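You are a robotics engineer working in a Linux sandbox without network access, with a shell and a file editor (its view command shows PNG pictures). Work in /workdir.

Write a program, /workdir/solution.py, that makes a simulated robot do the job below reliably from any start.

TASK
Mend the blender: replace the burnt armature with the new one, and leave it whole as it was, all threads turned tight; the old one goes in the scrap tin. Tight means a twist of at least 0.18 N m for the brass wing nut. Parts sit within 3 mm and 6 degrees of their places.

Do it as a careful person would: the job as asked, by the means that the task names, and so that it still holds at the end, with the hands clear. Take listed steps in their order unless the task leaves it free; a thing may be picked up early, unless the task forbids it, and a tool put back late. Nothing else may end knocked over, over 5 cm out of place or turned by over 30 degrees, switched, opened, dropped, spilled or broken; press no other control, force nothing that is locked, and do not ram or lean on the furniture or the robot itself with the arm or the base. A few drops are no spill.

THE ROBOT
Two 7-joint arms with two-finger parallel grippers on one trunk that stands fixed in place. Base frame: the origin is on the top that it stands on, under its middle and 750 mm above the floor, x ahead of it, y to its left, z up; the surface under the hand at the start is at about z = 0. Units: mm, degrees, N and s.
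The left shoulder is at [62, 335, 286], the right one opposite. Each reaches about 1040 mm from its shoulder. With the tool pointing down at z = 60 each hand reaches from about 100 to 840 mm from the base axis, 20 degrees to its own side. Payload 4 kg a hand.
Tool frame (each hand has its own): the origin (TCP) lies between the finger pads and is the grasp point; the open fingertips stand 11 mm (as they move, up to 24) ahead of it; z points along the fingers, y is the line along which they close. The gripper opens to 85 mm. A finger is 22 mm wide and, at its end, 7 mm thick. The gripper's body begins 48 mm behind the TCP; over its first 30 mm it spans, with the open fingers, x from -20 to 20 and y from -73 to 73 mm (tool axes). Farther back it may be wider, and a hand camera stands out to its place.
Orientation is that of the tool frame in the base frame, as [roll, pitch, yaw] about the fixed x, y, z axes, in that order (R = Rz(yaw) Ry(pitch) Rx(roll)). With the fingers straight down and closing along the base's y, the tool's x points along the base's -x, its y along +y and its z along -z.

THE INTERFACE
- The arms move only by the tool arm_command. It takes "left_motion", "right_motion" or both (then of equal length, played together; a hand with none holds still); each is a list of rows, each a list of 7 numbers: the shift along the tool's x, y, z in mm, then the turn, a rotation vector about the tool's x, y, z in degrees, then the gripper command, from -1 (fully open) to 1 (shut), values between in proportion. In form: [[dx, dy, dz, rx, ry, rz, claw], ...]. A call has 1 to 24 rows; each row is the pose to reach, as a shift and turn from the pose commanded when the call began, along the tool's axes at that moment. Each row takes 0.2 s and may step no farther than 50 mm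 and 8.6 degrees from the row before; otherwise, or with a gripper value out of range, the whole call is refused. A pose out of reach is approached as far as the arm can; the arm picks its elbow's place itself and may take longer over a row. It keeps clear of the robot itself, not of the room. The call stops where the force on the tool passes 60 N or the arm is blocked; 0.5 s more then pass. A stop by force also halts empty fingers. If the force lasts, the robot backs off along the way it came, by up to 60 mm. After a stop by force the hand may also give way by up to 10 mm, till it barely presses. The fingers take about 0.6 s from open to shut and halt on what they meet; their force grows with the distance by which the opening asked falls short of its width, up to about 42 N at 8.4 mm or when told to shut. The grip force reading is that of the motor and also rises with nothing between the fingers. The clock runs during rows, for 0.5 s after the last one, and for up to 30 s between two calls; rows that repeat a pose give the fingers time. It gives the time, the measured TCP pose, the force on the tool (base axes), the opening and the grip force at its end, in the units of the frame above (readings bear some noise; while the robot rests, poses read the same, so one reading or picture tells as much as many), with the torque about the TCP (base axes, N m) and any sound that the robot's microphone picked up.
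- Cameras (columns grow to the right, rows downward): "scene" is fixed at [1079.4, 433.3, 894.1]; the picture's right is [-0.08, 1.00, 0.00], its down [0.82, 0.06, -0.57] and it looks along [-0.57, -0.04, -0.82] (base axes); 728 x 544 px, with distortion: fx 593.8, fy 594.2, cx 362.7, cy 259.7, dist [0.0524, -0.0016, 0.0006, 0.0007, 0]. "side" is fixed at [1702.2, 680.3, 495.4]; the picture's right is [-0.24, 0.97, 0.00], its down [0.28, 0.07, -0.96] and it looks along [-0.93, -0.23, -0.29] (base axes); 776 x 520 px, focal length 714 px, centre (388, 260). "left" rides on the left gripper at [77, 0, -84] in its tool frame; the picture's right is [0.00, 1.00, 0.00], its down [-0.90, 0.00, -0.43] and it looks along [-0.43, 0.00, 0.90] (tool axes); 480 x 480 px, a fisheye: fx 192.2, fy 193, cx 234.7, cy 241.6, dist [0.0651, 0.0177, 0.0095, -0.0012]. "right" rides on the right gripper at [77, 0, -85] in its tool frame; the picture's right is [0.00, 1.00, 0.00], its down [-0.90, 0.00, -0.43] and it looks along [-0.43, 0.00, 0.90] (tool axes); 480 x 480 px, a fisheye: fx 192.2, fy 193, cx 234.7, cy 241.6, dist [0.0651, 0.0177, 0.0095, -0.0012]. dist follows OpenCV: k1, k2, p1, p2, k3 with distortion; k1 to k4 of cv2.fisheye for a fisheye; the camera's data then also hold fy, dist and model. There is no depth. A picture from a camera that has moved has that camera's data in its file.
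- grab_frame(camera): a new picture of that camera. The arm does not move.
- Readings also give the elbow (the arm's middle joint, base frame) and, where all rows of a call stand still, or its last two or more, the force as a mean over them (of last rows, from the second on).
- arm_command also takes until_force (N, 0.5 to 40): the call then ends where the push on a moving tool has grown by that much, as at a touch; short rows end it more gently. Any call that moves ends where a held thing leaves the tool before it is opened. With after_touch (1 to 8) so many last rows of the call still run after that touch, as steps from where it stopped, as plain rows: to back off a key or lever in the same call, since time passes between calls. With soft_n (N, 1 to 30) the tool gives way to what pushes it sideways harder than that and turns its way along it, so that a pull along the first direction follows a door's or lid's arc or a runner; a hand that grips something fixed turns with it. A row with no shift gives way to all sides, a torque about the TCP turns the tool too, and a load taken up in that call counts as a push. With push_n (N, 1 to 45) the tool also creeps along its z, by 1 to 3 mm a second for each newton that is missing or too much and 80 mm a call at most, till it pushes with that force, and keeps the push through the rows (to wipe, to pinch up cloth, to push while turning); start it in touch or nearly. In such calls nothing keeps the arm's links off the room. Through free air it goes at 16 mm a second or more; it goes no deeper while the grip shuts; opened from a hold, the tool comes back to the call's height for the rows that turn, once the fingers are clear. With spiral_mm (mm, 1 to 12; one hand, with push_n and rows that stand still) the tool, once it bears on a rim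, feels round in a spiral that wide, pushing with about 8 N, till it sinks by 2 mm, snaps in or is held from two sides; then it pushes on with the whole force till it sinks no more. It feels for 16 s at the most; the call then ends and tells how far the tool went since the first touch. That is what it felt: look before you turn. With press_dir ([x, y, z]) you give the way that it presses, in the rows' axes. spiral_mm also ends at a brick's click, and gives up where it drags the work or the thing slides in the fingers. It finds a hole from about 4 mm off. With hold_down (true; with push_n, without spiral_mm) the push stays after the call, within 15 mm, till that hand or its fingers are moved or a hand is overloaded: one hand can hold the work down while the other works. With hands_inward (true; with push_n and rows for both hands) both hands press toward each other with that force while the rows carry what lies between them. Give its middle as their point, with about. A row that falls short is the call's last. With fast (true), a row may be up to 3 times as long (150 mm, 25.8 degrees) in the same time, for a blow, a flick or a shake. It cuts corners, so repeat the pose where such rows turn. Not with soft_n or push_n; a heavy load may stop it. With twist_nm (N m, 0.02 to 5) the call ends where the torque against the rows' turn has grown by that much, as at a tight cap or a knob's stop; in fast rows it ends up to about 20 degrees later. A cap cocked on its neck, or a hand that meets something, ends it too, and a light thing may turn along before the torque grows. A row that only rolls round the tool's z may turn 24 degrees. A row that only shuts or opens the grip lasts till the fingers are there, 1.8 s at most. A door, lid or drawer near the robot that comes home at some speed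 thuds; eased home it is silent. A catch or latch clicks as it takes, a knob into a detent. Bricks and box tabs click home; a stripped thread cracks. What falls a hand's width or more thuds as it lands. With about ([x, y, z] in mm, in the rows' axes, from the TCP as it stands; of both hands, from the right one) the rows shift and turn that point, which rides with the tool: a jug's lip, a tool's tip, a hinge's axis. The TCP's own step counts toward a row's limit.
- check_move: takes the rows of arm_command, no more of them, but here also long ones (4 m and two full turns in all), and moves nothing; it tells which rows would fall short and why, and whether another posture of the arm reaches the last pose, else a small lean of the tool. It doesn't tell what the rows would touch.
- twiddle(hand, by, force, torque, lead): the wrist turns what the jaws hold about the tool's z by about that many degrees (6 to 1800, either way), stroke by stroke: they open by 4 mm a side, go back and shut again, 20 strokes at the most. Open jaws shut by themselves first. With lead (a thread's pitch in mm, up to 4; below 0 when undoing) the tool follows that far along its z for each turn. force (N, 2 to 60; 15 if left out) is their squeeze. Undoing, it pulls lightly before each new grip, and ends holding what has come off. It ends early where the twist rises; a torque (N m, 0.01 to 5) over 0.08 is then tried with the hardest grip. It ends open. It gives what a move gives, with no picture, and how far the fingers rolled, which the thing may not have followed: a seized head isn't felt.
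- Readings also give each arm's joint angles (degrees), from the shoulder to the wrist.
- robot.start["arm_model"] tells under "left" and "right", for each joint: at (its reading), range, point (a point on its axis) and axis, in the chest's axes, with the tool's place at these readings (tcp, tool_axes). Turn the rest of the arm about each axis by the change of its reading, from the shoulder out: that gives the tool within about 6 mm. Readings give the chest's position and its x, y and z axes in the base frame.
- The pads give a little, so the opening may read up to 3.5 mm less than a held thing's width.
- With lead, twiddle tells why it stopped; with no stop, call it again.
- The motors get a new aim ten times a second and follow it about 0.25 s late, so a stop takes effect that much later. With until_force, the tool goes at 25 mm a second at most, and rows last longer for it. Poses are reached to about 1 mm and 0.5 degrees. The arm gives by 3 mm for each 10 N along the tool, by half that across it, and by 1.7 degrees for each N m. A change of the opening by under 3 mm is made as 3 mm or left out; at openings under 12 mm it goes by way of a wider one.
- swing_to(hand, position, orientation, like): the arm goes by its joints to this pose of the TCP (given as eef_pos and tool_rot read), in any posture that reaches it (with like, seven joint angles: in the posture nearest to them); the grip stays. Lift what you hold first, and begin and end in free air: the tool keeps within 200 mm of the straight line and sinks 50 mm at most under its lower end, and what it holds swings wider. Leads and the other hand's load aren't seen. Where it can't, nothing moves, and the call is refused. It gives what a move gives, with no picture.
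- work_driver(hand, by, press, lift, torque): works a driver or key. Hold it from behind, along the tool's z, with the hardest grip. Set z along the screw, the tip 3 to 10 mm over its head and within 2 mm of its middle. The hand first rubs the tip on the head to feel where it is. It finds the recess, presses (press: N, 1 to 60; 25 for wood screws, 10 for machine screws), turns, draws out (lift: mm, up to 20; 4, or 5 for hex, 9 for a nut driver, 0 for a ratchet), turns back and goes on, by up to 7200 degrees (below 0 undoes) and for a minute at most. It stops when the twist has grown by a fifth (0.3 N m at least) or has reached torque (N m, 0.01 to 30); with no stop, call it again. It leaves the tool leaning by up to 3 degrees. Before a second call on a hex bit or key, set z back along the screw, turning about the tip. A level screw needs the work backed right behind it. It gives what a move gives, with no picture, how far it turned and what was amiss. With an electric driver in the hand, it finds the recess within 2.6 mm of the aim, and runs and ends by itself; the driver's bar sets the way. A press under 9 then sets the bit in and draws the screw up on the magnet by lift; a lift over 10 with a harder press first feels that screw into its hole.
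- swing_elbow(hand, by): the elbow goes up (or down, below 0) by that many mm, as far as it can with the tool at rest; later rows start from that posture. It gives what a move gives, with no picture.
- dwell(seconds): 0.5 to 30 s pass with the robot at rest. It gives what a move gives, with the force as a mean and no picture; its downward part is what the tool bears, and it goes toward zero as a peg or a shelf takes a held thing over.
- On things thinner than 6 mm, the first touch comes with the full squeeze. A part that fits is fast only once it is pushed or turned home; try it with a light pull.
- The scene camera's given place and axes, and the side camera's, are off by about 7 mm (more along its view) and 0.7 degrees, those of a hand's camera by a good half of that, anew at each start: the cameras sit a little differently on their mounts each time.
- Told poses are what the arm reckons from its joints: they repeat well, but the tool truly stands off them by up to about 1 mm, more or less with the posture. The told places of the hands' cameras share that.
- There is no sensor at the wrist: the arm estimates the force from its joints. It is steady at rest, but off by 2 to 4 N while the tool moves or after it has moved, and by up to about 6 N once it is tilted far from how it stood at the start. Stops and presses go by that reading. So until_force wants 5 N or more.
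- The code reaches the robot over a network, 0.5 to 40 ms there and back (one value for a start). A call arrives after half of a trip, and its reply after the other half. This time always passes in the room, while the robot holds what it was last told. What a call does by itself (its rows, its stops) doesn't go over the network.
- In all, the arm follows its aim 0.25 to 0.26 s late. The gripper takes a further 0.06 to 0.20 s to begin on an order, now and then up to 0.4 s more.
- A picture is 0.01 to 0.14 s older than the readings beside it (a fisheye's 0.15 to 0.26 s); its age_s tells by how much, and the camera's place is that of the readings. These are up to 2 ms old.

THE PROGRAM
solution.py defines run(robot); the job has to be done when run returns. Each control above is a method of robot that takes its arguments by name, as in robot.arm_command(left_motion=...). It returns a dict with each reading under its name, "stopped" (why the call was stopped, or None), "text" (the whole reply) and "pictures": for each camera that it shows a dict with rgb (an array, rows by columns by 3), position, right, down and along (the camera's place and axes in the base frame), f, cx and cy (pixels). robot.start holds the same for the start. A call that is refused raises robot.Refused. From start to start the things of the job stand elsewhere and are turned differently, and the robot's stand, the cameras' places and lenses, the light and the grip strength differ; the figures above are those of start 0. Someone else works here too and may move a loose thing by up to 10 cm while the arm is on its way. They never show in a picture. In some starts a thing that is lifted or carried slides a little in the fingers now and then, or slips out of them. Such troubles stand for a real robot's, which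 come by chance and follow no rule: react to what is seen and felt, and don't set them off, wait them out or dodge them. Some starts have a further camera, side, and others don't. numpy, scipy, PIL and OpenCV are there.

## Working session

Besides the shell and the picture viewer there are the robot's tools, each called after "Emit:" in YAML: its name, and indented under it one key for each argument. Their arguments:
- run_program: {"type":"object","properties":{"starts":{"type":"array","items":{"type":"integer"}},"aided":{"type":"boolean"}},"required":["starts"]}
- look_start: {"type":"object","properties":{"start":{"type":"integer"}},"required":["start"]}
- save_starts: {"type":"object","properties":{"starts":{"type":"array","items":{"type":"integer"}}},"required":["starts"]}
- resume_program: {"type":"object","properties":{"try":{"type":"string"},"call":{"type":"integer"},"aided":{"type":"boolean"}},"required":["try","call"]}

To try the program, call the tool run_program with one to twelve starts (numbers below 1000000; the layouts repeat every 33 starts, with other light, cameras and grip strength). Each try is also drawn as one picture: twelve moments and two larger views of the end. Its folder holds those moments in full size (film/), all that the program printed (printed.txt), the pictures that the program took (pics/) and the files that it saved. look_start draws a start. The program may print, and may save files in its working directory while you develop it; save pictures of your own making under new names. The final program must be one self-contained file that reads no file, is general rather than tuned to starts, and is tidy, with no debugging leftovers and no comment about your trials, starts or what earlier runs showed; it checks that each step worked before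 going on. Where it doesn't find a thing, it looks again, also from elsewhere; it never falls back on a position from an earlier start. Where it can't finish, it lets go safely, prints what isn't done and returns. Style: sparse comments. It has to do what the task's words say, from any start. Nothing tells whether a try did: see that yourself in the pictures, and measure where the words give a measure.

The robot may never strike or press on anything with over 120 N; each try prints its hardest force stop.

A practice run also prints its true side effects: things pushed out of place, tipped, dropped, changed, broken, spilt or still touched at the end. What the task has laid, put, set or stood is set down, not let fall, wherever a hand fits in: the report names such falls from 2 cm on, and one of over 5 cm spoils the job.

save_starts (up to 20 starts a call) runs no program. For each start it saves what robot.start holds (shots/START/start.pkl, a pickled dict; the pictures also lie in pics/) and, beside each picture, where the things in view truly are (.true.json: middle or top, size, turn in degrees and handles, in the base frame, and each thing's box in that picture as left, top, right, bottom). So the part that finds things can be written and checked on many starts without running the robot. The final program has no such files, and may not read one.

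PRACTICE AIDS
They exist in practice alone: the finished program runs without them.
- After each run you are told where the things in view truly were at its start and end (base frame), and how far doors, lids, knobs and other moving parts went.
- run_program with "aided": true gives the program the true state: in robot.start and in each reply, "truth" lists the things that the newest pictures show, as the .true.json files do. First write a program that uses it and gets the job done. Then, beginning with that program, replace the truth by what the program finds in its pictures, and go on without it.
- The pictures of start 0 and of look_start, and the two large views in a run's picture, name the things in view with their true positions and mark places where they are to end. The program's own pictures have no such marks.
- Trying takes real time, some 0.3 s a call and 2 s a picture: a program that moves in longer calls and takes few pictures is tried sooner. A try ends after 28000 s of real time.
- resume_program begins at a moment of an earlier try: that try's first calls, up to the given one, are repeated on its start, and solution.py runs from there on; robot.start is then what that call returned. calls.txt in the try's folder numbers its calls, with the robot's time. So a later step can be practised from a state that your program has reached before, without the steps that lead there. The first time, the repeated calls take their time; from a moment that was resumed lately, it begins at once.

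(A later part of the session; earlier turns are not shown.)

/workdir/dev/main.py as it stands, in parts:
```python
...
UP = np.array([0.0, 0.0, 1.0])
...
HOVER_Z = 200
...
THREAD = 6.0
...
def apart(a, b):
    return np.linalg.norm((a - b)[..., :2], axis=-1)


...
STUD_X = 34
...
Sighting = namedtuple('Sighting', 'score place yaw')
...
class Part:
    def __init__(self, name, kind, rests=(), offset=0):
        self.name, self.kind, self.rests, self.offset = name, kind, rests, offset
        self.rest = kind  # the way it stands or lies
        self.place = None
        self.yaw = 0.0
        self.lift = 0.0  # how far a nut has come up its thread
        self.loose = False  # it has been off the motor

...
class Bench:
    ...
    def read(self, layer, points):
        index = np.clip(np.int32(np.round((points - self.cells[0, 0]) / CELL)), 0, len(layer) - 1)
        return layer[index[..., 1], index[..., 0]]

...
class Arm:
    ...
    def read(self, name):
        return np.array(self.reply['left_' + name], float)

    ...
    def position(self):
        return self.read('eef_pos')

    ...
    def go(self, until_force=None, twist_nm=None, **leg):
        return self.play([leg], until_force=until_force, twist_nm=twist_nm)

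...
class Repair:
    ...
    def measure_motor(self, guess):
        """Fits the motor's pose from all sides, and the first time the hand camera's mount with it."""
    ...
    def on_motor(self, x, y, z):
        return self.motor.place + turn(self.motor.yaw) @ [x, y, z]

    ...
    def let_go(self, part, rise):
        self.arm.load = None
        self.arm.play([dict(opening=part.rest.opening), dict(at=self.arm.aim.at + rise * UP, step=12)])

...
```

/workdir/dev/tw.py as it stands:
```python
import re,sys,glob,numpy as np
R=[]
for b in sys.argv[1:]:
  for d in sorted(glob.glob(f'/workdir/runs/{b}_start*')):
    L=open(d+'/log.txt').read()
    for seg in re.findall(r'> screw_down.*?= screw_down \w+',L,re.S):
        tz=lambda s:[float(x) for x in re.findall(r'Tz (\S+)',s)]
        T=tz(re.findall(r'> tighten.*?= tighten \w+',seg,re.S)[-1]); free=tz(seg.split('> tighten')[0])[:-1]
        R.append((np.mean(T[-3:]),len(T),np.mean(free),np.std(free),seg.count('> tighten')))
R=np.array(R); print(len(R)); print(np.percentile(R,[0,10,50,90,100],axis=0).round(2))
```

```bash
cd /workdir && sed -n 860,1366p solution.py
```

```text
            axes = tool_axes(yaw, lean)
            tcp = self.grip_point(rest, place, axes)
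            if not (abs(yaw - self.arm.middle(place)) < 160 and in_reach(tcp + 45 * UP, axes)
                    and self.bench.clearance(heights, tcp, axes, rest.opening) > -1):
                return False
            if lean.any():
                wrist = tcp - HAND_LENGTH * axes[:, 2]
                bent = np.linalg.norm(wrist - FOREARM * axes[:, 2] - SHOULDER) > UPPER_ARM + 30
                if not ((bent or any_wrist) and bearing(wrist - SHOULDER) < OUTWARD
                        and self.bench.read(heights, grid(wrist, 10, 10)).max() < wrist[2] - 50):
                    return False
                leaned.append((tcp, yaw, lean))
        return all(self.arm.reaches(self.route(*pose)) for pose in leaned)

    @staticmethod
    def grip_point(kind, place, axes):
        reach = fingertip(kind.width)
        return place + UP * max(kind.grip - reach, dip(kind.opening, axes) + 1) - reach * axes[:, 2]

    def grips(self, part, period):
        """Yaws and leans to take the part with: first upright and with room to spare."""
        rest = part.rest
        yaws = part.yaw - WING_LEAD * (rest is NUT) + np.array(sorted(range(-720, 721, period), key=abs))
        yaws = yaws[abs(yaws - self.arm.middle(part.place)) < 180]
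        home = bearing(SHOULDER - part.place)
        for low_things, any_wrist in ((True, False), (False, False), (False, True)):
            heights = self.heights(part, low_things)
            for by, margin in ((0, 10), (0, 5), (8, 5), (16, 5), (0, 0), (8, 0), (16, 0), (25, 0), (35, 0)):
                wide = widened(heights, margin)
                for toward, yaw in product((0, 45, -45, 90, -90, 135, -135, 180) if by else (0,), yaws):
                    lean = leaning(home + toward, by)
                    deep = dip(rest.opening, tool_axes(yaw, lean)) < rest.grip - fingertip(rest.width) + 4
                    if deep and self.fits(rest, part.place, [(yaw, lean)], wide, any_wrist):
                        yield yaw, lean

    def plan_grip(self, part):
        return next(self.grips(part, 180 if part.rest.look.symmetry else 15), None)

    def plan_turn(self, part):
        """The yaw and lean of a grip from which a lying part can be turned toward upright."""
        rest, middle = part.rest, self.arm.middle(part.place)
        period = 360 if rest.tilt % 180 else part.kind.look.symmetry or 30
        heights = widened(self.heights(part), 5)
        yaws = nearest(part.yaw, middle, period) + np.array(sorted(range(-360, 361, period), key=abs))
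        poses = ((yaw, leaning(yaw, rest.lean)) for yaw in yaws)
        return next((pose for pose in poses if self.fits(rest, part.place, [pose], heights)), None)

    # Moving

    def rest_right_hand(self):
        start = self.robot.start
        inverse = Rotation.from_euler('xyz', start['right_tool_rot'], degrees=True).inv()
        way = inverse.apply([0, min(0, -120 - start['right_eef_pos'][1]), 0])
        self.robot.arm_command(right_motion=[[*(way * k / 12).tolist(), 0, 0, 0, -1] for k in range(1, 13)])

    def route(self, end, yaw, lean):
        """The legs that lead up, across over everything on the bench and down to the end."""
        start = self.arm.aim
        height = max(self.carry_height(), end[2])
        for aim in [start, *self.arm.leg(start, at=end, yaw=yaw, lean=lean)] if self.bench else ():
            axes = tool_axes(aim.yaw, aim.lean)
            spare = self.bench.clearance(self.bench.canopy, at_height(aim.at, 0), axes, aim.opening)
            height = max(height, self.carry_height() - HOVER_Z - spare)
        return [dict(at=self.above(start.at, max(height, start.at[2]), start.lean)),
                dict(at=self.above(end, height, lean), yaw=yaw, lean=lean), dict(at=end)]

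    def travel(self, place, yaw, z=None, lean=UPRIGHT):
        arm = self.arm
        end = at_height(place, self.carry_height() if z is None else z)
        for _ in range(2):
            if arm.read('joint angles')[5] < 10:
                arm.go(at=self.above(arm.aim.at, self.carry_height() + 40, arm.aim.lean))
                arm.bend_wrist()
            arm.raise_elbow()
            if arm.play(self.route(end, yaw, lean)):
                arm.raise_elbow()
                return
            if arm.reply['stopped']:
                arm.go(hold=2)
                break
        raise Stuck('the arm does not get through')

    @staticmethod
    def above(point, z, lean=UPRIGHT):
        """The point at height z, shifted toward or away from the shoulder as far as the reach demands."""
        point = at_height(point, z)
        for _ in range(40):
            if not in_reach(point, tool_axes(0, lean)):
                point = point + np.sign(apart(point, SHOULDER) - 300) * 5 * heading(bearing(SHOULDER - point))
        return point

    def hover(self, part, yaw):
        """Brings the hand over the part's seat; yaw is a function, as the motor may have been turned."""
        self.travel(self.seat(part), yaw())
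        while not self.check_motor():
            self.travel(self.seat(part), yaw())

    def holds(self, part):
        return abs(self.arm.read('opening') - part.kind.width) < 2.5 and self.arm.read('grasp_force') > 4

    def grip(self, part, squeeze=LIGHT):
        """The part has to rest on something, as the jaws give for a moment when the grip is eased."""
        self.arm.go(opening=max(part.kind.width - squeeze, 0))
        return self.holds(part)

    def let_go(self, part, rise):
        self.arm.load = None
        self.arm.play([dict(opening=part.rest.opening), dict(at=self.arm.aim.at + rise * UP, step=12)])

    def touch(self, tcp):
        """Goes straight down until something is met; gives the height over where that was expected."""
        for force in (8, 10):
            self.arm.go(at=tcp - 5 * UP, step=3, until_force=force)
            if self.arm.position[2] < tcp[2] + 1.5:
                break
        return self.arm.position[2] - tcp[2]

    def park(self, part):
        """Sets the held part down on a place that it sees to be bare, the new armature in its block."""
        arm, kind = self.arm, part.kind
        options = [[(arm.aim.yaw + spin - back, UPRIGHT) for back in (0, 2 * WING_LEAD * (kind is NUT))]
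                   for spin in (0, -90, 90, -180, 180)]
        for _ in range(4):
            spot, yaw = (self.block, arm.middle(self.block)) if part is self.new else self.free_spot(part, options)[:2]
            tcp = spot + kind.grip * UP
            part.yaw += yaw - arm.aim.yaw
            self.travel(tcp, yaw)
            if part is self.new or self.is_bare(spot, kind.radius):
                if arm.go(at=tcp + 60 * UP) and arm.go(at=tcp + 20 * UP, step=5, until_force=12) and part.place is None:
                    self.offsets.append(self.seen_in_hand(part, WING_LEAD))
                if self.touch(tcp) < SLIDE:
                    part.place = spot
                    self.let_go(part, 35)
                    return
            self.obstacles[len(self.obstacles)] = spot + drum(kind.radius, 0, 30)
        raise Stuck(f'the {part.name} could not be set down')

    def is_bare(self, spot, radius):
        points = grid(spot, radius, 1)
        amount, clear = self.look().sample(wood, points)
        arm = self.arm
        ahead = ((points - spot) @ arm.axes[:, 0] > -8) & (apart(points, spot) < radius)
        return np.mean((amount * clear)[ahead]) > 0.8

    def approach(self, part, z):
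        """Brings the upright hand over the part and looks; None if it isn't there or the hand doesn't fit."""
        pose = self.plan_grip(part)
        if not pose or pose[1].any():
            return None
        self.arm.go(opening=part.kind.opening)
        self.travel(part.place, pose[0], z)
        seen = self.look().locate(part.kind.look, part.place, 12, 0.25)
        return seen if seen.score > 0.55 else None

    def pick(self, part):
        """Takes the part from the bench, and takes it anew until it sits true in the fingers."""
        arm, kind = self.arm, part.kind
        bias = np.clip(np.median([offset for offset in self.offsets if np.isfinite(offset)] or 0), -2.5, 2.5)
        for attempt in range(8):
            if arm.load:
                return
            near = part.place[2] + kind.grip + (48 if kind is ARMATURE else 35)
            seen = self.approach(part, near)
            if not seen:
                self.find_spare() if part is self.new else self.stand_up(part)
                continue
            moved = apart(seen.place, part.place) > 5
            turned = nearest(seen.yaw - part.yaw, 0, 180) if kind.look.symmetry else 0
            part.note(seen)
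            if moved or abs(turned) > 12:
                continue
            tcp = part.place + bias * heading(arm.aim.yaw) + kind.grip * UP
            arm.go(at=at_height(tcp, near), yaw=arm.aim.yaw + turned, hold=1)
            arm.go(at=tcp, step=5, hold=1, until_force=12)
            if arm.position[2] > tcp[2] + 2 or not self.grip(part):
                self.let_go(part, near - arm.aim.at[2])
                continue
            arm.load = part
            if kind is ARMATURE:
                arm.go(at=tcp + 45 * UP, step=4)
                return
            arm.go(at=tcp + 20 * UP, step=10)
            if abs(self.seen_in_hand(part, -WING_LEAD) - bias) < 2.2 + attempt / 2:
                return
            self.park(part)
        raise Stuck(f'the {part.name} could not be picked up')

    # Stray parts

    def retrieve(self, part):
        """Gets back a part that has left the fingers: from the motor into the hand, or else onto its foot."""
        fell = self.arm.position
        self.arm.go(opening=part.rest.opening, hold=5)
        if apart(fell, self.seat(part)) < 90 and self.lift_off(part):
            return True
        self.travel(self.motor.place, self.motor.yaw, 260)
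        self.check_motor()
        if part is self.burnt:
            self.check_scrapped()
        elif part is self.new:
            self.find_spare()
        else:
            part.place = fell
            self.stand_up(part)
        return True

    def stand_up(self, part):
        """Finds the part, and moves and turns it grip by grip until the hand can take it upright."""
        for _ in range(9):
            self.find(part)
            rest = part.rest
            turning = self.plan_turn(part) if rest.tilt else None
            pose = turning or self.plan_grip(part)
            if pose and not rest.tilt and not pose[1].any() and self.from_plate(part.place) > min(rest.radius, 24):
                return
            if not pose and rest.radius < 30:
                part.rest = rest._replace(opening=2 * rest.radius + 14, grip=rest.grip + 2)
                pose = next(self.grips(part, 15), None)
            if not pose:
                raise Stuck(f'the hand cannot get at the {part.name}')
            if self.seize(part, *pose):
                self.lay_down(part, bool(turning))
        raise Stuck(f'the {part.name} could not be stood up')

    def seize(self, part, yaw, lean):
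        arm, rest = self.arm, part.rest
        tcp = self.grip_point(rest, part.place, tool_axes(yaw, lean))
        arm.go(opening=rest.opening)
        self.travel(tcp, yaw, tcp[2] + 45, lean)
        arm.go(at=tcp, step=4, hold=1, until_force=12)
        arm.go(opening=0)
        if arm.position[2] > tcp[2] + 10 or arm.read('opening') < 2.5:
            self.let_go(part, 45)
            return False
        arm.load = part
        arm.go(at=arm.aim.at + 45 * UP, step=6)
        return True

    def lay_down(self, part, turning):
        """Sets a seized part down in the open: turned toward upright, or else handy for the grip that turns it."""
        arm, rest, middle = self.arm, part.rest, self.arm.middle(self.motor.place)
        options = []
        for yaw in middle + np.array([0, -30, 30, -60, 60, -90, 90, -120, 120]):
            again = nearest(part.yaw + yaw - arm.aim.yaw, middle, 360 if rest.tilt % 180 else 180)
            if turning:
                options.append([(yaw, leaning(yaw, min(rest.lean - rest.tilt, MAX_LEAN)))])
            elif abs(again - middle) < 125:
                options.append([(yaw, turn(yaw - arm.aim.yaw) @ arm.aim.lean)]
                               + [(again + off, leaning(again + off, rest.lean)) for off in (-8, 8)])
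        if turning:
            part.rest = rest = rest._replace(grip=0)
        spot, yaw, lean = self.free_spot(part, options)
        tcp = self.grip_point(rest._replace(grip=0), spot, tool_axes(yaw, lean))
        self.travel(tcp, yaw, tcp[2] + 65, lean)
        self.touch(tcp)
        part.place = spot
        self.let_go(part, 45)

    # Taking apart

    def take_off(self, part):
        get = self.lift_off
        for _ in range(6):
            try:
                if get(part):
                    if self.arm.load:
                        self.scrap(part) if part is self.burnt else self.park(part)
                    return
            except Slipped:
                get = self.retrieve
        raise Stuck(f'the {part.name} does not come off')

    def lift_off(self, part):
        arm, part.rest = self.arm, part.kind
        arm.go(opening=part.kind.opening)
        self.hover(part, lambda: self.motor.yaw)
        if not (self.unscrew(part) if part.kind is NUT else self.pull_off(part)):
            self.let_go(part, HOVER_Z - arm.aim.at[2])
            return False
        arm.load, part.loose = part, True
        arm.go(at=at_height(arm.aim.at, self.carry_height()), step=7)
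        return True

    def pull_off(self, part):
        arm, seat = self.arm, self.seat(part)
        part.yaw = arm.aim.yaw
        arm.go(at=seat, step=5, hold=1, until_force=12)
        if arm.position[2] > seat[2] + 2:
            return False
        if part.loose:
            return self.grip(part, FIRM)
        if part.kind is COUPLER and self.grip(part, FIRM):
            arm.go(at=seat + 24 * UP, step=2, hold=3)
            if arm.read('ft_force')[2] < -9:
                arm.go(at=seat, step=2)
                return False
            arm.go(at=seat + PUSH_FIT * UP, step=4)
        return self.grip(part)

    def regrip(self, nut, yaw):
        """Lets go of the nut, turns the wrist back over its wings and takes it again."""
        at, over = self.seat(nut) + nut.lift * UP, self.seat(nut) + (THREAD + 17) * UP
        self.arm.play([dict(opening=NUT.opening), dict(at=over, lean=UPRIGHT, step=9, hold=1),
                       dict(yaw=yaw, spin=22.5, hold=1)])
        self.arm.go(at=at, step=5, hold=1, until_force=14)
        return self.arm.position[2] < at[2] + 2 and self.grip(nut, FIRM)

    def wings(self, nut):
        """The yaw of a nut's wings on its stud, or None if it isn't there."""
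        self.arm.go(opening=NUT.opening)
        side = 180 * (nut.offset > 0)
        self.hover(nut, lambda: nearest(self.motor.yaw + side, self.arm.middle(self.motor.place), 360))
        seen = self.look().locate(FITTED_NUT, self.on_motor(nut.offset, 0, NUT.seat + nut.lift), 3, 0.25)
        return seen.yaw if seen.score > 0.2 else None

    def unscrew(self, nut):
        """Turns the nut up its stud, near the top with a light pull; a loose one is first only pulled."""
        arm, yaw = self.arm, None
        for stroke in range(24):
            low, high = self.stroke()
            if yaw is None:
                wings = self.wings(nut)
                if wings is None:
                    return False
                yaw = nearest(wings + WING_LEAD, low + 70, 180)
            if not self.regrip(nut, yaw):
                yaw = None
                continue
            at, before = arm.aim.at, arm.position[2]
            end = yaw if nut.loose and not stroke else high
            gain = PITCH * (end - yaw) / 360
            pull = 4 if nut.lift > THREAD - 0.8 else gain
            turned = arm.go(at=at + pull * UP, yaw=end, spin=20, hold=1)
            nut.lift, nut.yaw = min(nut.lift + gain, THREAD), end - WING_LEAD
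            if turned and arm.position[2] - before > 2.2:
                arm.go(at=at + gain * UP)
                return self.grip(nut)
            yaw = low if turned and end == high else None
        return False

    def scrap(self, part):
        """Leans the armature into a corner of the tin, which is too short for it to lie in."""
        arm = self.arm
        for _ in range(4):
            corner, yaw, lean, rest = self.plan_scrap(part)
            self.travel(rest - 10 * heading(corner), yaw, rest[2] + 85, lean)
            if self.tin_stands():
                arm.go(at=rest + 10 * UP - 5 * heading(corner), step=5, until_force=12)
                if self.tin_stands():
                    arm.go(at=at_height(arm.aim.at, rest[2] - 8), step=2, until_force=8)
                    if arm.position[2] < rest[2] + 16:
                        arm.load = None
                        back = -tool_axes(yaw, lean)[:, 2]
                        arm.play([dict(opening=14), dict(opening=30, hold=2), dict(at=arm.aim.at + 60 * back, step=10)])
                        return self.check_scrapped()
            arm.go(at=at_height(arm.aim.at, rest[2] + 85), step=10)
            self.find_tin()
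        raise Stuck('the burnt armature does not go into the tin')

    def plan_scrap(self, part):
        home = bearing(SHOULDER - self.tin.place)
        heights = widened(self.heights(part), 5)
        corners = [nearest(self.tin.yaw + 45 + 90 * k, home, 360) for k in range(4)]
        for corner in sorted(corners, key=lambda corner: abs(corner - home)):
            lean = leaning(corner, 32)
            yaw = nearest(corner + 45, self.arm.middle(self.tin.place), 90)
            axes = tool_axes(yaw, lean)
            rest = self.tin.place - 14 * heading(corner) + TIN_FLOOR * UP - ARMATURE.grip * axes[:, 2]
            if in_reach(rest + 85 * UP, axes) and self.bench.clearance(heights, rest, axes, ARMATURE.opening) > -15:
                return corner, yaw, lean, rest
        raise Stuck('the hand cannot get at the tin')

    def tin_stands(self):
        seen = self.look().locate(TIN, self.tin.place, 25, 1)
        return seen.score > 0.4 and apart(seen.place, self.tin.place) < 9

    def check_scrapped(self):
        """The dark armature has to hide the middle of the tin's bright floor."""
        for yaw in self.arm.middle(self.tin.place) + np.array([0, 45]):
            view = self.look_from(self.tin.place + 85 * heading(yaw), yaw, HOVER_Z)
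            floor = view.locate(TIN, self.tin.place, 15, 1).place + TIN_FLOOR * UP
            if view.sample(dark, grid(floor, 12, 1))[0].mean() > 0.3:
                return
        raise Stuck('the burnt armature is not in the tin')

    # Putting together

    def put_on(self, part):
        arm, kind, astray = self.arm, part.kind, False
        for _ in range(6):
            try:
                if astray:
                    self.retrieve(part)
                self.pick(part)
                held_at = arm.aim.yaw
                self.hover(part, lambda: self.stroke()[1] if kind is NUT else self.motor.yaw)
                part.yaw += arm.aim.yaw - held_at
                astray = self.holds(part) and self.insert(part, self.seat(part))
                if not astray:
                    self.park(part)
                    continue
                part.place = arm.load = None
                if self.screw_down(part) if kind is NUT else self.press_home(part):
                    return
            except Slipped:
                astray = True
        raise Stuck(f'the {part.name} does not go on')

    def insert(self, part, seat):
        """Lowers the held part to its seat; where it lands on something, tries again a little aside."""
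        arm, kind = self.arm, part.kind
        top, slack = (STUD_TOP, 2.2) if kind is NUT else (STATOR_TOP + 6, 5) if kind is ARMATURE else (SHAFT_TOP, 13)
        clear = seat[2] + top - kind.seat + 6
        seat = seat + THREAD * UP * (kind is NUT)
        nudges = [(0, 0)] + [(radius, angle) for radius in (1.3, 2.6) for angle in (0, 180, 90, 270)]
        for radius, angle in nudges:
            aim = seat + radius * heading(arm.aim.yaw + angle)
            arm.go(at=at_height(aim, clear), step=5, hold=1, until_force=12)
            for force in (9, 22, 22) if kind is COUPLER else (9, 12, 12):
                if force > 12:
                    self.grip(part, FIRM)
                arm.go(at=aim - UP * (force * 0.3 + 1.5), step=3, until_force=force)
                if arm.position[2] < seat[2] + 1.2:
                    break
                aim = at_height(arm.position, seat[2]) if apart(arm.position, seat) < 4 else aim
            if arm.position[2] < seat[2] + slack:
                return self.holds(part)
            arm.go(at=at_height(arm.aim.at, max(clear, arm.position[2] + 4)), step=6)
            arm.settle()
        return False

    def screw_down(self, nut):
        """Turns the nut down its stud; True if it comes tight at the thread's end."""
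        arm, tight = self.arm, False
        self.grip(nut, FIRM)
        arm.go(at=at_height(arm.aim.at, arm.position[2] - 3))
        for stroke in range(18):
            low, high = self.stroke()
            nut.lift = max(THREAD - stroke * PITCH / 2, 0)
            if stroke and not self.regrip(nut, high):
                wings = self.wings(nut)
                if wings is None or not self.regrip(nut, nearest(wings - WING_LEAD, high - 70, 180)):
                    break
            spin, limit = (15, 0.6) if nut.lift > 0.7 else (4, 0.45)
            for _ in range(12):
                lower = arm.aim.at - UP * PITCH * (arm.aim.yaw - low) / 360
                if tight or arm.go(at=lower, yaw=low, spin=spin, twist_nm=limit):
                    break
                tight = self.tighten(low)
            if tight:
                break
        self.let_go(nut, HOVER_Z - arm.aim.at[2])
        return tight and nut.lift < 2.4

    def tighten(self, low):
        """Turns on in small steps while the twist grows; False if the nut still runs free."""
        twists = []
        while len(twists) < 16 and self.arm.aim.yaw > low - 35:
            self.arm.go(yaw=self.arm.aim.yaw - 3, spin=1.5)
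            twists.append(self.arm.twist())
            if len(twists) >= 3 and np.mean(twists[-3:]) > TIGHT_NM - 0.04:
                return True
            if len(twists) >= 6 and np.mean(twists[-3:]) < 0.2:
                break
        return False

    def press_home(self, part):
        """Lets go and presses on the part's top with the fingertips; True if that is at its proper height."""
        arm, kind = self.arm, part.kind
        top = self.on_motor(0, 0, kind.seat + kind.height + PRESSING_REACH)
        self.let_go(part, top[2] + 18 - arm.aim.at[2])
        arm.go(at=top + 18 * UP)
        arm.settle()
        arm.go(opening=12 if kind.seat + kind.height < SHAFT_TOP else 0)
        proud = self.touch(top)
        if kind is COUPLER:
            arm.go(at=top - 28 * UP, step=1.5, until_force=40)
            proud = arm.position[2] - top[2]
        arm.go(at=top + 8 * UP, step=6)
        return abs(proud) < 2.5

    def withdraw(self):
        """Sets down whatever is still held and takes the hand clear."""
        arm = self.arm
        if arm.load:
            with suppress(Stuck, Slipped, self.robot.Refused):
                self.park(arm.load)
        if arm.load:
            grip, arm.load = arm.load.kind.grip, None
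            self.touch(at_height(arm.aim.at, grip))
        arm.go(opening=max(arm.aim.opening, min(float(arm.read('opening')) + 10, 85)))
        arm.go(at=self.above(arm.aim.at, max(arm.aim.at[2], 300), arm.aim.lean), step=15)


def run(robot):
    repair = Repair(robot)
    steps = repair.steps()
    try:
        while steps:
            _, step, arguments = steps[0]
            step(*arguments)
            steps.pop(0)
        print('The blender is mended.')
    except (Stuck, Slipped, robot.Refused) as trouble:
        print(f'Stopped: {trouble}. Not done: {"; ".join(name for name, _, _ in steps)}.')
    with suppress(robot.Refused):
        repair.withdraw()
```

```bash
cd /workdir/dev && cat build.sh && python3 - <<'EOF'
s = open('main.py').read()
a = """            if turned and arm.position[2] - before > 2.2:
                arm.go(at=at + gain * UP)
"""
b = """            if turned and arm.position[2] - before > 2.2:
                nut.loose = True
                arm.go(at=at + gain * UP)
"""
assert s.count(a) == 1
s = s.replace(a, b)
a = "self.loose = False  # it has been off the motor"
b = "self.loose = False  # it has come free of the motor"
assert s.count(a) == 1
s = s.replace(a, b)
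open('main.py', 'w').write(s)
EOF
diff main.py main_v7.py; ./build.sh; wc -l ../solution.py
```

```text
#!/bin/sh
# build.sh [extra.py]: solution.py = main.py + hooks (+ extra); build.sh clean: final file
cd /workdir/dev
if [ "$1" = clean ]; then cp main.py ../solution.py; else cat main.py hooks.py "$@" > ../solution.py; fi
python -m py_compile ../solution.py
267c267
<         self.loose = False  # it has come free of the motor
---
>         self.loose = False  # it has been off the motor
1195d1194
<                 nut.loose = True
1428 ../solution.py
```

Emit:
run_program:
  starts: [1027]

```text
start 1027: the program ran to its end; ended at 1109 s after 593 calls; force stops 0; side effects: none; picture: runs/038_start1027/film.png
truly, at the start (base frame, mm): new armature middle [455.0, 280.0, 78.0], turned 85.0 degrees; cream cooling fan middle [595.0, 494.0, 106.0], turned 45.0 degrees; top bracket middle [595.0, 494.0, 108.0], turned 45.0 degrees; red water slinger middle [595.0, 494.0, 138.0], turned 45.0 degrees; black jar coupler middle [595.0, 494.0, 155.0], turned 45.0 degrees; brass wing nut middle [571.0, 470.0, 132.0], turned 45.0 degrees; brass wing nut middle [619.0, 518.0, 132.0], turned 45.0 degrees; burnt armature middle [595.0, 494.0, 90.0], turned 45.0 degrees; mixer tray top [771.0, 657.0, 4.0], turned 45.0 degrees; blender leaflet middle [525.0, 721.0, 133.0], turned 37.0 degrees; blender motor frame middle [595.0, 494.0, 69.0], turned 45.0 degrees; wooden armature block middle [455.0, 280.0, 12.0], turned 85.0 degrees; scrap tin middle [771.0, 657.0, 40.0], turned 45.0 degrees
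truly, at the end (base frame, mm): new armature middle [595.0, 495.0, 90.0], turned 71.0 degrees; cream cooling fan middle [595.0, 495.0, 106.0], turned 50.0 degrees; top bracket middle [595.0, 495.0, 108.0], turned 45.0 degrees; red water slinger middle [595.0, 495.0, 138.0], turned 45.0 degrees; black jar coupler middle [595.0, 495.0, 155.0], turned 45.0 degrees; brass wing nut middle [571.0, 470.0, 132.0], turned 57.0 degrees; brass wing nut middle [619.0, 518.0, 132.0], turned 54.0 degrees; burnt armature middle [749.0, 658.0, 53.0], turned 48.0 degrees; mixer tray top [769.0, 657.0, 4.0], turned 44.0 degrees; blender motor frame middle [595.0, 494.0, 69.0], turned 45.0 degrees; blender leaflet middle [525.0, 721.0, 133.0], turned 37.0 degrees; scrap tin middle [769.0, 657.0, 40.0], turned 44.0 degrees; wooden armature block middle [453.0, 277.0, 12.0], turned 85.0 degrees
The blender is mended.
```

```bash
cd /workdir; ls -d runs/03[5-9]* | tail -20; cat dev/evs.sh; cat dev/hooks.py; cut -c1-170 runs/038_start1027/printed.txt | head -80
```

```text
runs/035_start1024
runs/035_start1025
runs/035_start1026
runs/035_start1027
runs/035_start1028
runs/035_start1029
runs/035_start1030
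runs/035_start1031
runs/035_start1032
runs/035_start1033
runs/035_start1034
runs/035_start1035
runs/036_start1027
runs/037_start1027
runs/038_start1027
#!/bin/sh
# unusual events of a batch
for d in /workdir/runs/$1_start*; do echo "== ${d##*/}"; awk '/> (take_off|put_on)/{cur=$0; sub(/.*> /,"",cur)} /left the tool|heard|EXC|> find |> recover|check_motor +False|is_bare.*False|= (insert|screw_down|press_home|unscrew) False|tin_stands +False|Traceback/{l=$0; gsub(/ +/," ",l); sub(/F \[[^]]*\] Tz [^ ]*/,"",l); if (l !~ /find new arm/ || $1>80) print "  ("cur")" substr(l,1,120)}' $d/log.txt | head -${2:-8}; done


# ---- development hooks ----
import pickle, builtins, traceback, time
np.set_printoptions(suppress=True, precision=1, linewidth=250)
REC=[]; CALLS=[]; STACK=[]; NOW=[0]
def log(*a):
    with open('log.txt','a') as f: builtins.print('%6.1f'%NOW[0],' '*len(STACK),*a,file=f)
def fmt(x):
    if isinstance(x,Part): return x.name
    if isinstance(x,Sighting): return '<%.2f %s %.1f>'%x
    if isinstance(x,Look): return x.colour.__name__
    if isinstance(x,(tuple,list)): return '('+','.join(fmt(y) for y in x[:5])+')'
    if isinstance(x,float): return '%.2f'%x
    if isinstance(x,View) or callable(x): return '.'
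    return str(x)
def wrap(cls,name,quiet=False):
    f=getattr(cls,name)
    def g(s,*a,**k):
        d=name+' '+' '.join(x.colour.__name__ if isinstance(x,Look) else fmt(x) for x in a)
        if not quiet: log('>',d)
        mute=bool(STACK) and STACK[-1].startswith(('search','motor_'))
        STACK.append(d)
        try: r=f(s,*a,**k)
        except Exception as e: STACK.pop(); log('EXC',name,repr(e)); raise
        STACK.pop()
        if r is not None and not mute: log('=',d if quiet else name,fmt(r))
        if name=='find': log('FOUND',a[0].name,a[0].rest.tilt,a[0].place,'%.0f'%a[0].yaw,'TRUE',[(t['centre'],t['tilt']) for t in REC[-1]['truth'] or [] if a[0].name.split()[-1] in t['name'] and apart(np.array(t['centre']),a[0].place)<70])
        if name=='measure_motor': log('MOTOR',fmt(s.motor),s.mount.round(2).tolist())
        return r
    setattr(cls,name,g)
for n in 'find_motor measure_motor find_tin find park pick take_off unscrew scrap put_on insert screw_down tighten press_home withdraw retrieve stand_up seize lay_down lift_off find_spare check_scrapped'.split():
    if hasattr(Repair,n): wrap(Repair,n)
for n in 'check_motor seen_in_hand free_spot plan_grip plan_turn plan_scrap is_bare tin_stands wings touch'.split():
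    if hasattr(Repair,n): wrap(Repair,n,True)
for n in 'locate search'.split(): wrap(View,n,True)
class Spy:
    def __init__(s,r): s._r=r; s.start=r.start; s.Refused=r.Refused; s.last=r.start
    def __getattr__(s,n):
        def g(**k):
            r=getattr(s._r,n)(**k)
            if n=='check_move': log('? check',r['text'][:150]); CALLS.append(dict(r))
            elif n=='grab_frame':
                pic=dict(r['pictures'][k['camera']]); pic['rgb']=cv2.imencode('.png',pic['rgb'])[1]; l=s.last
                REC.append(dict(tag=' / '.join(STACK),pic=pic,truth=r.get('truth'),pose=(np.array(l['left_eef_pos']),Rotation.from_euler('xyz',l['left_tool_rot'],degrees=True).as_matrix()),w=l['left_opening'],t=l['t'],mount=JOB[0].mount))
                log('. pic',len(REC)-1)
            else:
                s.last=r; NOW[0]=r['t']; CALLS.append({a:b for a,b in r.items() if a!='pictures'})
                ex=[x for x in r['text'].split('\n') if x and not x.startswith(('t:','left_','right_','chest','left joints','right joints','stops so')) and 'as was asked' not in x and 'amount asked' not in x]
                log('. #%d'%(len(CALLS)+len(REC)),n[:5],np.array(r['left_eef_pos']),'y%.0f'%((r['left_tool_rot'][2]+180)%360-360),'F',np.array(r['left_ft_force']),'Tz',r['left_wrist_torque'][2],'w',r['left_opening'],'g%.0f'%r['left_grasp_force'],'STOP' if r['stopped'] else '',*(['!!',ex] if ex else []))
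            return r
        return g
JOB=[]
_init=Repair.__init__
def _i(s,r): JOB[:]=[s]; _init(s,r)
Repair.__init__=_i
_run=run
def run(robot):
    try: _run(Spy(robot))
    except Exception: log(traceback.format_exc()); builtins.print(traceback.format_exc()[-600:])
    finally: pickle.dump((REC,CALLS,dict(robot.start)),open('rec.pkl','wb'))
The blender is mended.
```

View /workdir/runs/038_start1027/film.png

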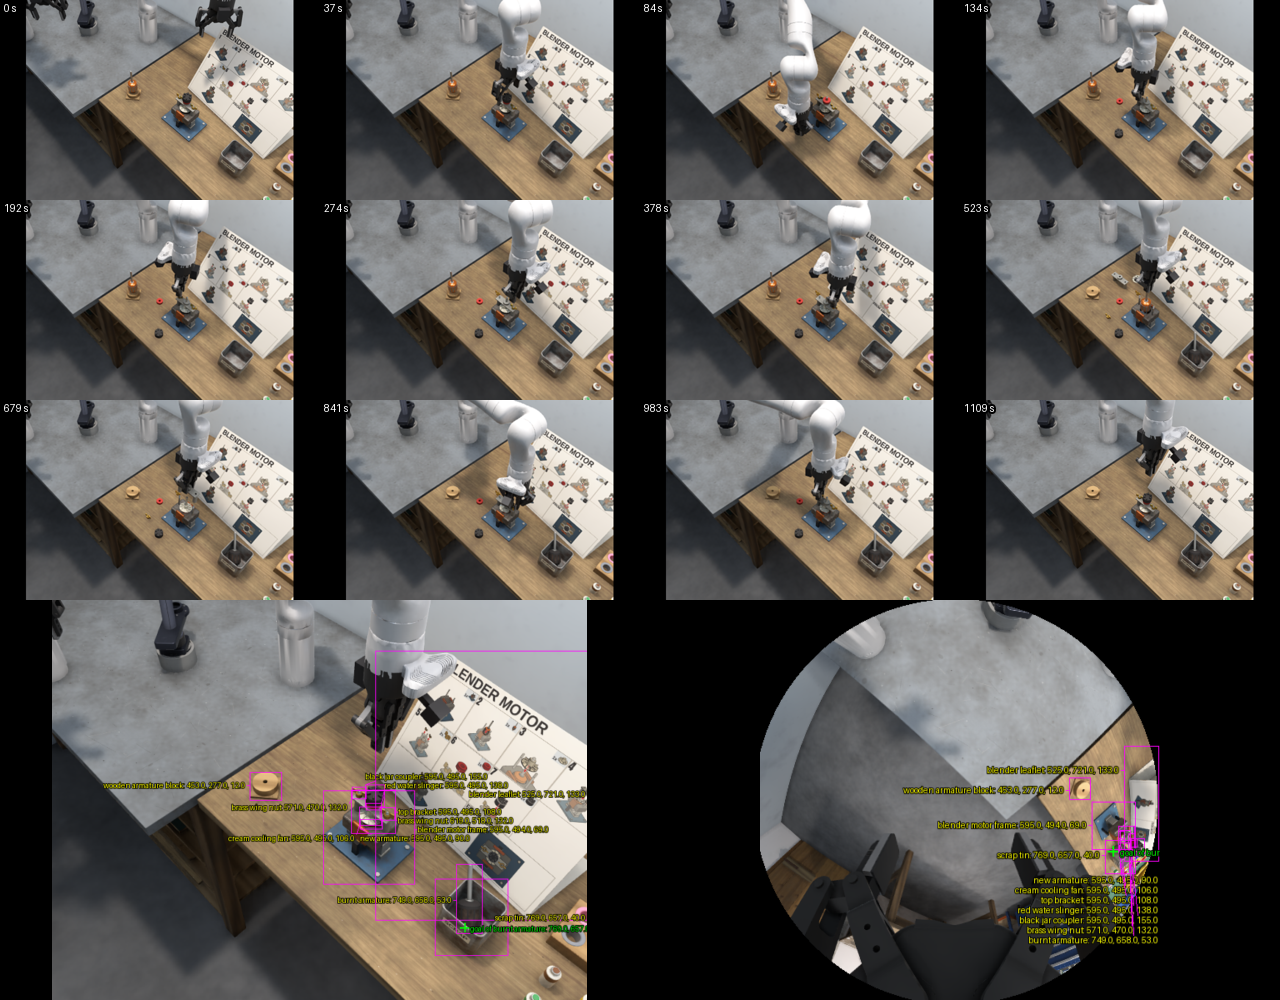

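```bash
cd /workdir; dev/evs.sh 038 20; grep -n "unscrew" runs/038_start1027/log.txt; grep -n -B3 -A22 '#203 ' runs/038_start1027/log.txt | cut -c1-170; python dev/tw.py 038 2>&1 | tail -5
```

```text
== 038_start1027
  (put_on new armature) 590.8 . #318 arm_c [596. 496.8 195.9] y-135  w 5.6 g0 STOP !! ['stopped in row 5 (left hand): the held thing left the t
  (put_on new armature) 590.8 EXC insert Slipped('a part has slipped out of the fingers')
128: 120.8    > unscrew first wing nut
189: 248.6    = unscrew True
216: 271.3    > unscrew second wing nut
276: 395.0    = unscrew True
274- 393.8     . #201 arm_c [619.1 518.1 162.3] y-112 F [-0.2 -0.4  4.5] Tz 0.0 w 12.8 g29 
275- 395.0     . #202 arm_c [618.8 518.3 162.1] y-112 F [ 2.   0.1 -2.6] Tz 0.04 w 12.8 g21 
276- 395.0    = unscrew True
277: 396.9    . #203 arm_c [618.9 518.8 200. ] y-112 F [ 0.7 -1.4 -0.8] Tz 0.06 w 12.8 g22 
278- 396.9   = lift_off True
279- 396.9   > park second wing nut
280- 396.9    = free_spot second wing nut (((247.54,[0. 0. 0.]),(202.54,[0. 0. 0.])),((157.54,[0. 0. 0.]),(112.54,[0. 0. 0.])),((337.54,[0. 0. 0.]),(292.54,[0. 0. 0.])),(
281- 399.3    . #204 arm_c [574.3 349.3 200. ] y-112 F [ 0.5 -0.7 -0.3] Tz 0.06 w 12.8 g21 
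282- 401.2    . #205 swing [574.5 349.4 200.2] y-112 F [ 0.2 -0.2 -2. ] Tz 0.04 w 12.8 g22  !! ['left hand out of reach, approached as far as the arm can: row 1']
283- 401.9    . #206 swing [574.3 349.3 199.8] y-112 F [ 0.1 -0.1 -2. ] Tz 0.01 w 12.8 g22 
284- 402.9     . #207 arm_c [574.3 349.3 199.8] y-112 F [ 0.1 -0.1 -1.9] Tz 0.04 w 12.8 g22 
285- 402.9     . pic 24
286- 402.9    = is_bare [574.5 349.8   0. ] 14 True
287- 404.5    . #209 arm_c [574.5 350.4  86.6] y-112 F [ 0.2 -1.4 -0.8] Tz 0.11 w 12.8 g22 
288- 406.6    . #210 arm_c [574.3 349.8  46.1] y-112 F [ 0.3 -2.4  0.8] Tz 0.2 w 12.8 g22 
289- 407.6     . #211 arm_c [574.4 349.7  46.4] y-112 F [ 0.2 -2.4  0.8] Tz 0.16 w 12.8 g22 
290- 407.6     . pic 25
291- 407.6    = seen_in_hand second wing nut 22.50 1.49
292- 410.3     . #213 arm_c [574.8 349.7  26.8] y-112 F [-0.7 -2.8  0.5] Tz 0.15 w 12.8 g22 STOP
293- 410.3    = touch [574.5 349.8  26.5] 0.30
294- 411.8    . #214 arm_c [574.4 349.6  62.2] y-112 F [ 0.4 -3.1 -1.2] Tz -0.01 w 21.9 g0 
295- 411.8  > take_off top bracket
296- 411.8   > lift_off top bracket
297- 412.8    . #215 arm_c [574.4 349.6  62.1] y-112 F [ 0.3 -3.1 -1.1] Tz -0.03 w 42.0 g0 
298- 413.5    . #216 swing [574.4 349.6  62.1] y-112 F [ 0.4 -2.9 -1.2] Tz -0.03 w 42.0 g0 
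299- 416.7    . #217 arm_c [594.1 494.8 199.7] y-135 F [ 1.1 -2.3  0.1] Tz 0.02 w 42.0 g0 
[[0.56 3.   0.14 0.05 1.  ]
 [0.56 3.   0.14 0.05 1.  ]
 [0.59 3.   0.15 0.06 1.  ]
 [0.62 3.   0.15 0.06 1.  ]
 [0.63 3.   0.15 0.06 1.  ]]
```

```bash
cd /workdir; grep -n -B8 -A42 '#318 ' runs/038_start1027/log.txt | cut -c1-200; sed -n 198,208p runs/035_start1027/calls.txt | cut -c1-200
cat > dev/x9.py <<'EOF'
def _steps(s):
    nut = s.nuts[1]
    def prepare():
        s.arm.aim = s.arm.aim._replace(opening=10.4)
        s.let_go(nut, HOVER_Z - s.arm.aim.at[2])
        s.measure_motor(Sighting(1, np.array([595., 494., 0.]), 45.))
        nut.lift, nut.loose = THREAD, True
        nut.offset = min((STUD_X, -STUD_X), key=lambda x: apart(s.on_motor(x, 0, 0), np.array([619., 518., 0.])))
    return [('prepare', prepare, ()), ('tin', s.find_tin, ()), ('spare', s.find_spare, ()), ('nut', s.take_off, (nut,))]
Repair.steps = _steps
EOF
cd dev && ./build.sh x9.py
```

```text
426- 576.7    . #310 arm_c [593.  492.6 219.4] y-135 F [ 0.  -1.5 -3.7] Tz 0.16 w 8.0 g21 
427- 580.8    . #311 arm_c [593.3 493.4 177.5] y-135 F [ 0.2 -1.7 -2.1] Tz 0.1 w 8.0 g21 STOP
428- 582.2    . #312 arm_c [593.5 493.7 177.5] y-135 F [-0.1 -1.5 -2.2] Tz 0.17 w 8.0 g21 STOP
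429- 583.7    . #313 arm_c [593.3 493.3 177.4] y-135 F [ 1.1 -0.7 -2.6] Tz 0.16 w 8.0 g21 STOP
430- 585.6    . #314 arm_c [592.  492.9 219.2] y-135 F [ 0.  -2.3 -6.4] Tz 0.03 w 7.7 g20 
431- 586.4    . #315 swing [592.1 492.8 218.8] y-135 F [ 0.  -2.4 -6.2] Tz 0.03 w 7.7 g20 
432- 587.5    . #316 arm_c [595.8 496.2 218.4] y-135 F [-1.4 -2.2 -5.9] Tz 0.08 w 7.7 g20 
433- 589.4    . #317 arm_c [596.2 496.2 208.2] y-135 F [-0.8 -2.7 -2.6] Tz 0.16 w 7.7 g20 STOP
434: 590.8    . #318 arm_c [596.  496.8 195.9] y-135 F [-0.7 -2.1  0.3] Tz 0.15 w 5.6 g0 STOP !! ['stopped in row 5 (left hand): the held thing left the tool; the commanded pose is now the measured on
435- 590.8   EXC insert Slipped('a part has slipped out of the fingers')
436- 590.8   > retrieve new armature
437- 592.5    . #319 arm_c [595.9 496.8 195.8] y-135 F [-0.8 -2.2  0.2] Tz 0.15 w 30.4 g0 
438- 592.5    > lift_off new armature
439- 593.3     . #320 arm_c [595.9 496.8 195.8] y-135 F [-0.8 -2.3  0.2] Tz 0.14 w 30.4 g0 
440- 594.0     . #321 swing [595.9 496.8 195.8] y-135 F [-0.9 -2.3  0.1] Tz 0.16 w 30.4 g0 
441- 595.2     . #322 arm_c [595.  494.7 200.3] y-135 F [ 0.2 -2.1 -0.4] Tz 0.09 w 30.4 g0 
442- 596.1      . #323 arm_c [595.  494.7 199.9] y-135 F [ 0.  -2.  -0.4] Tz 0.12 w 30.4 g0 
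443- 596.1      . pic 38
444- 596.1     = check_motor  True
445- 599.2     . #325 arm_c [594.5 494.6 145.1] y-135 F [-0.4 -2.6  0.4] Tz 0.15 w 30.4 g0 
446- 600.5     . #326 arm_c [594.5 494.5 145.1] y-135 F [-0.3 -2.8  0.4] Tz 0.13 w 8.0 g29 
447- 605.5     . #327 arm_c [593.8 495.5 295. ] y-135 F [-0.2 -0.3 -5.3] Tz 0.01 w 8.0 g30 
448- 605.5    = lift_off True
449- 605.5   = retrieve True
450- 605.5   > pick new armature
451- 606.6   . #328 arm_c [593.9 495.2 294.5] y-135 F [ 0.  -0.4 -5.5] Tz 0.02 w 8.0 g29 
452- 607.6    . #329 arm_c [593.8 495.2 294.5] y-135 F [-0.1 -0.4 -5.4] Tz 0.03 w 8.0 g29 
453- 607.6    . pic 39
454- 607.6   = check_motor  True
455- 607.6   > insert new armature [594.5 494.8 145. ]
456- 611.6    . #331 arm_c [594.5 494.6 218.8] y-135 F [-1.1 -1.9 -2.8] Tz 0.22 w 8.0 g29 
457- 617.0    . #332 arm_c [594.  495.  149.3] y-135 F [ 1.  -0.1 -5.3] Tz 0.14 w 8.0 g30 
458- 618.1    . #333 arm_c [594.8 495.  145. ] y-135 F [-1.1 -0.3  2.1] Tz 0.16 w 8.0 g30 
459- 618.1   = insert True
460- 618.1   > press_home new armature
461- 620.5    . #334 arm_c [594.4 494.9 200.6] y-135 F [-0.2 -3.3 -1.7] Tz 0.07 w 30.4 g0 
462- 621.2    . #335 arm_c [594.5 494.9 200.5] y-135 F [-0.1 -3.3 -1.7] Tz 0.0 w 30.4 g0 
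463- 622.4    . #336 arm_c [594.5 494.9 200.4] y-135 F [-0.1 -3.4 -1.6] Tz 0.0 w 0.0 g26 
464- 624.9     . #337 arm_c [594.8 495.4 181.4] y-135 F [-0.2 -2.4  0.2] Tz 0.09 w 0.0 g26 STOP
465- 624.9    = touch [594.5 494.8 182.3] -0.90
466- 625.8    . #338 arm_c [594.5 495.  190.1] y-135 F [ 0.  -1.3 -2.1] Tz 0.07 w 0.0 g25 
467- 625.8   = press_home True
468- 625.8  > put_on cooling fan
469- 625.8   > pick cooling fan
470- 625.8    = plan_grip cooling fan (225.04,[ 0. -0.  0.])
471- 627.0    . #339 arm_c [594.5 494.8 190.1] y-135 F [ 0.  -1.3 -1.9] Tz 0.07 w 34.0 g0 
472- 627.7    . #340 swing [594.5 494.8 190.1] y-135 F [ 0.  -1.3 -2. ] Tz 0.08 w 34.0 g0 
473- 631.7    . #341 arm_c [359.3 474.8  68.3] y-135 F [ 0.6 -0.6  1.4] Tz 0.11 w 34.0 g0 
474- 632.6    . #342 arm_c [359.2 474.9  68.7] y-135 F [ 0.7 -0.8  1.3] Tz 0.13 w 34.0 g0 
475- 632.6    . pic 40
476- 632.6    = locate light_grey [359.5 474.8   0. ] 12 0.25 <0.90 [360.2 476.    0. ] 0.0>
198 389.7 s arm_command
199 391.3 s arm_command
200 392.2 s arm_command
201 395.3 s arm_command
202 396.6 s arm_command
203 398.2 s arm_command
204 400.0 s arm_command
205 400.7 s arm_command
206 402.3 s arm_command
207 403.2 s arm_command
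208 403.3 s grab_frame
```

Emit:
resume_program:
  try: "035_start1027"
  call: 203

```text
start 1027: the program ran to its end; ended at 501 s after 65 calls; force stops 0; side effects: none; picture: runs/039_start1027/film.png
truly, at the start (base frame, mm): new armature middle [455.0, 280.0, 78.0], turned 85.0 degrees; cream cooling fan middle [595.0, 494.0, 106.0], turned 45.0 degrees; top bracket middle [595.0, 494.0, 108.0], turned 45.0 degrees; red water slinger middle [595.0, 494.0, 138.0], turned 45.0 degrees; black jar coupler middle [595.0, 494.0, 155.0], turned 45.0 degrees; brass wing nut middle [571.0, 470.0, 132.0], turned 45.0 degrees; brass wing nut middle [619.0, 518.0, 132.0], turned 45.0 degrees; burnt armature middle [595.0, 494.0, 90.0], turned 45.0 degrees; mixer tray top [771.0, 657.0, 4.0], turned 45.0 degrees; blender leaflet middle [525.0, 721.0, 133.0], turned 37.0 degrees; blender motor frame middle [595.0, 494.0, 69.0], turned 45.0 degrees; wooden armature block middle [455.0, 280.0, 12.0], turned 85.0 degrees; scrap tin middle [771.0, 657.0, 40.0], turned 45.0 degrees
truly, at the end (base frame, mm): new armature middle [455.0, 280.0, 78.0], turned 85.0 degrees; cream cooling fan middle [595.0, 494.0, 106.0], turned 45.0 degrees; top bracket middle [595.0, 494.0, 108.0], turned 45.0 degrees; red water slinger middle [495.0, 394.0, 5.0], turned -45.0 degrees; black jar coupler middle [655.0, 395.0, 12.0], turned -45.0 degrees; brass wing nut middle [575.0, 350.0, 8.0], turned 47.0 degrees; brass wing nut middle [450.0, 470.0, 8.0], turned -128.0 degrees; burnt armature middle [595.0, 494.0, 90.0], turned 45.0 degrees; mixer tray top [771.0, 657.0, 4.0], turned 45.0 degrees; blender motor frame middle [595.0, 494.0, 69.0], turned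 45.0 degrees; blender leaflet middle [525.0, 721.0, 133.0], turned 37.0 degrees; wooden armature block middle [455.0, 280.0, 12.0], turned 85.0 degrees
The blender is mended.
```

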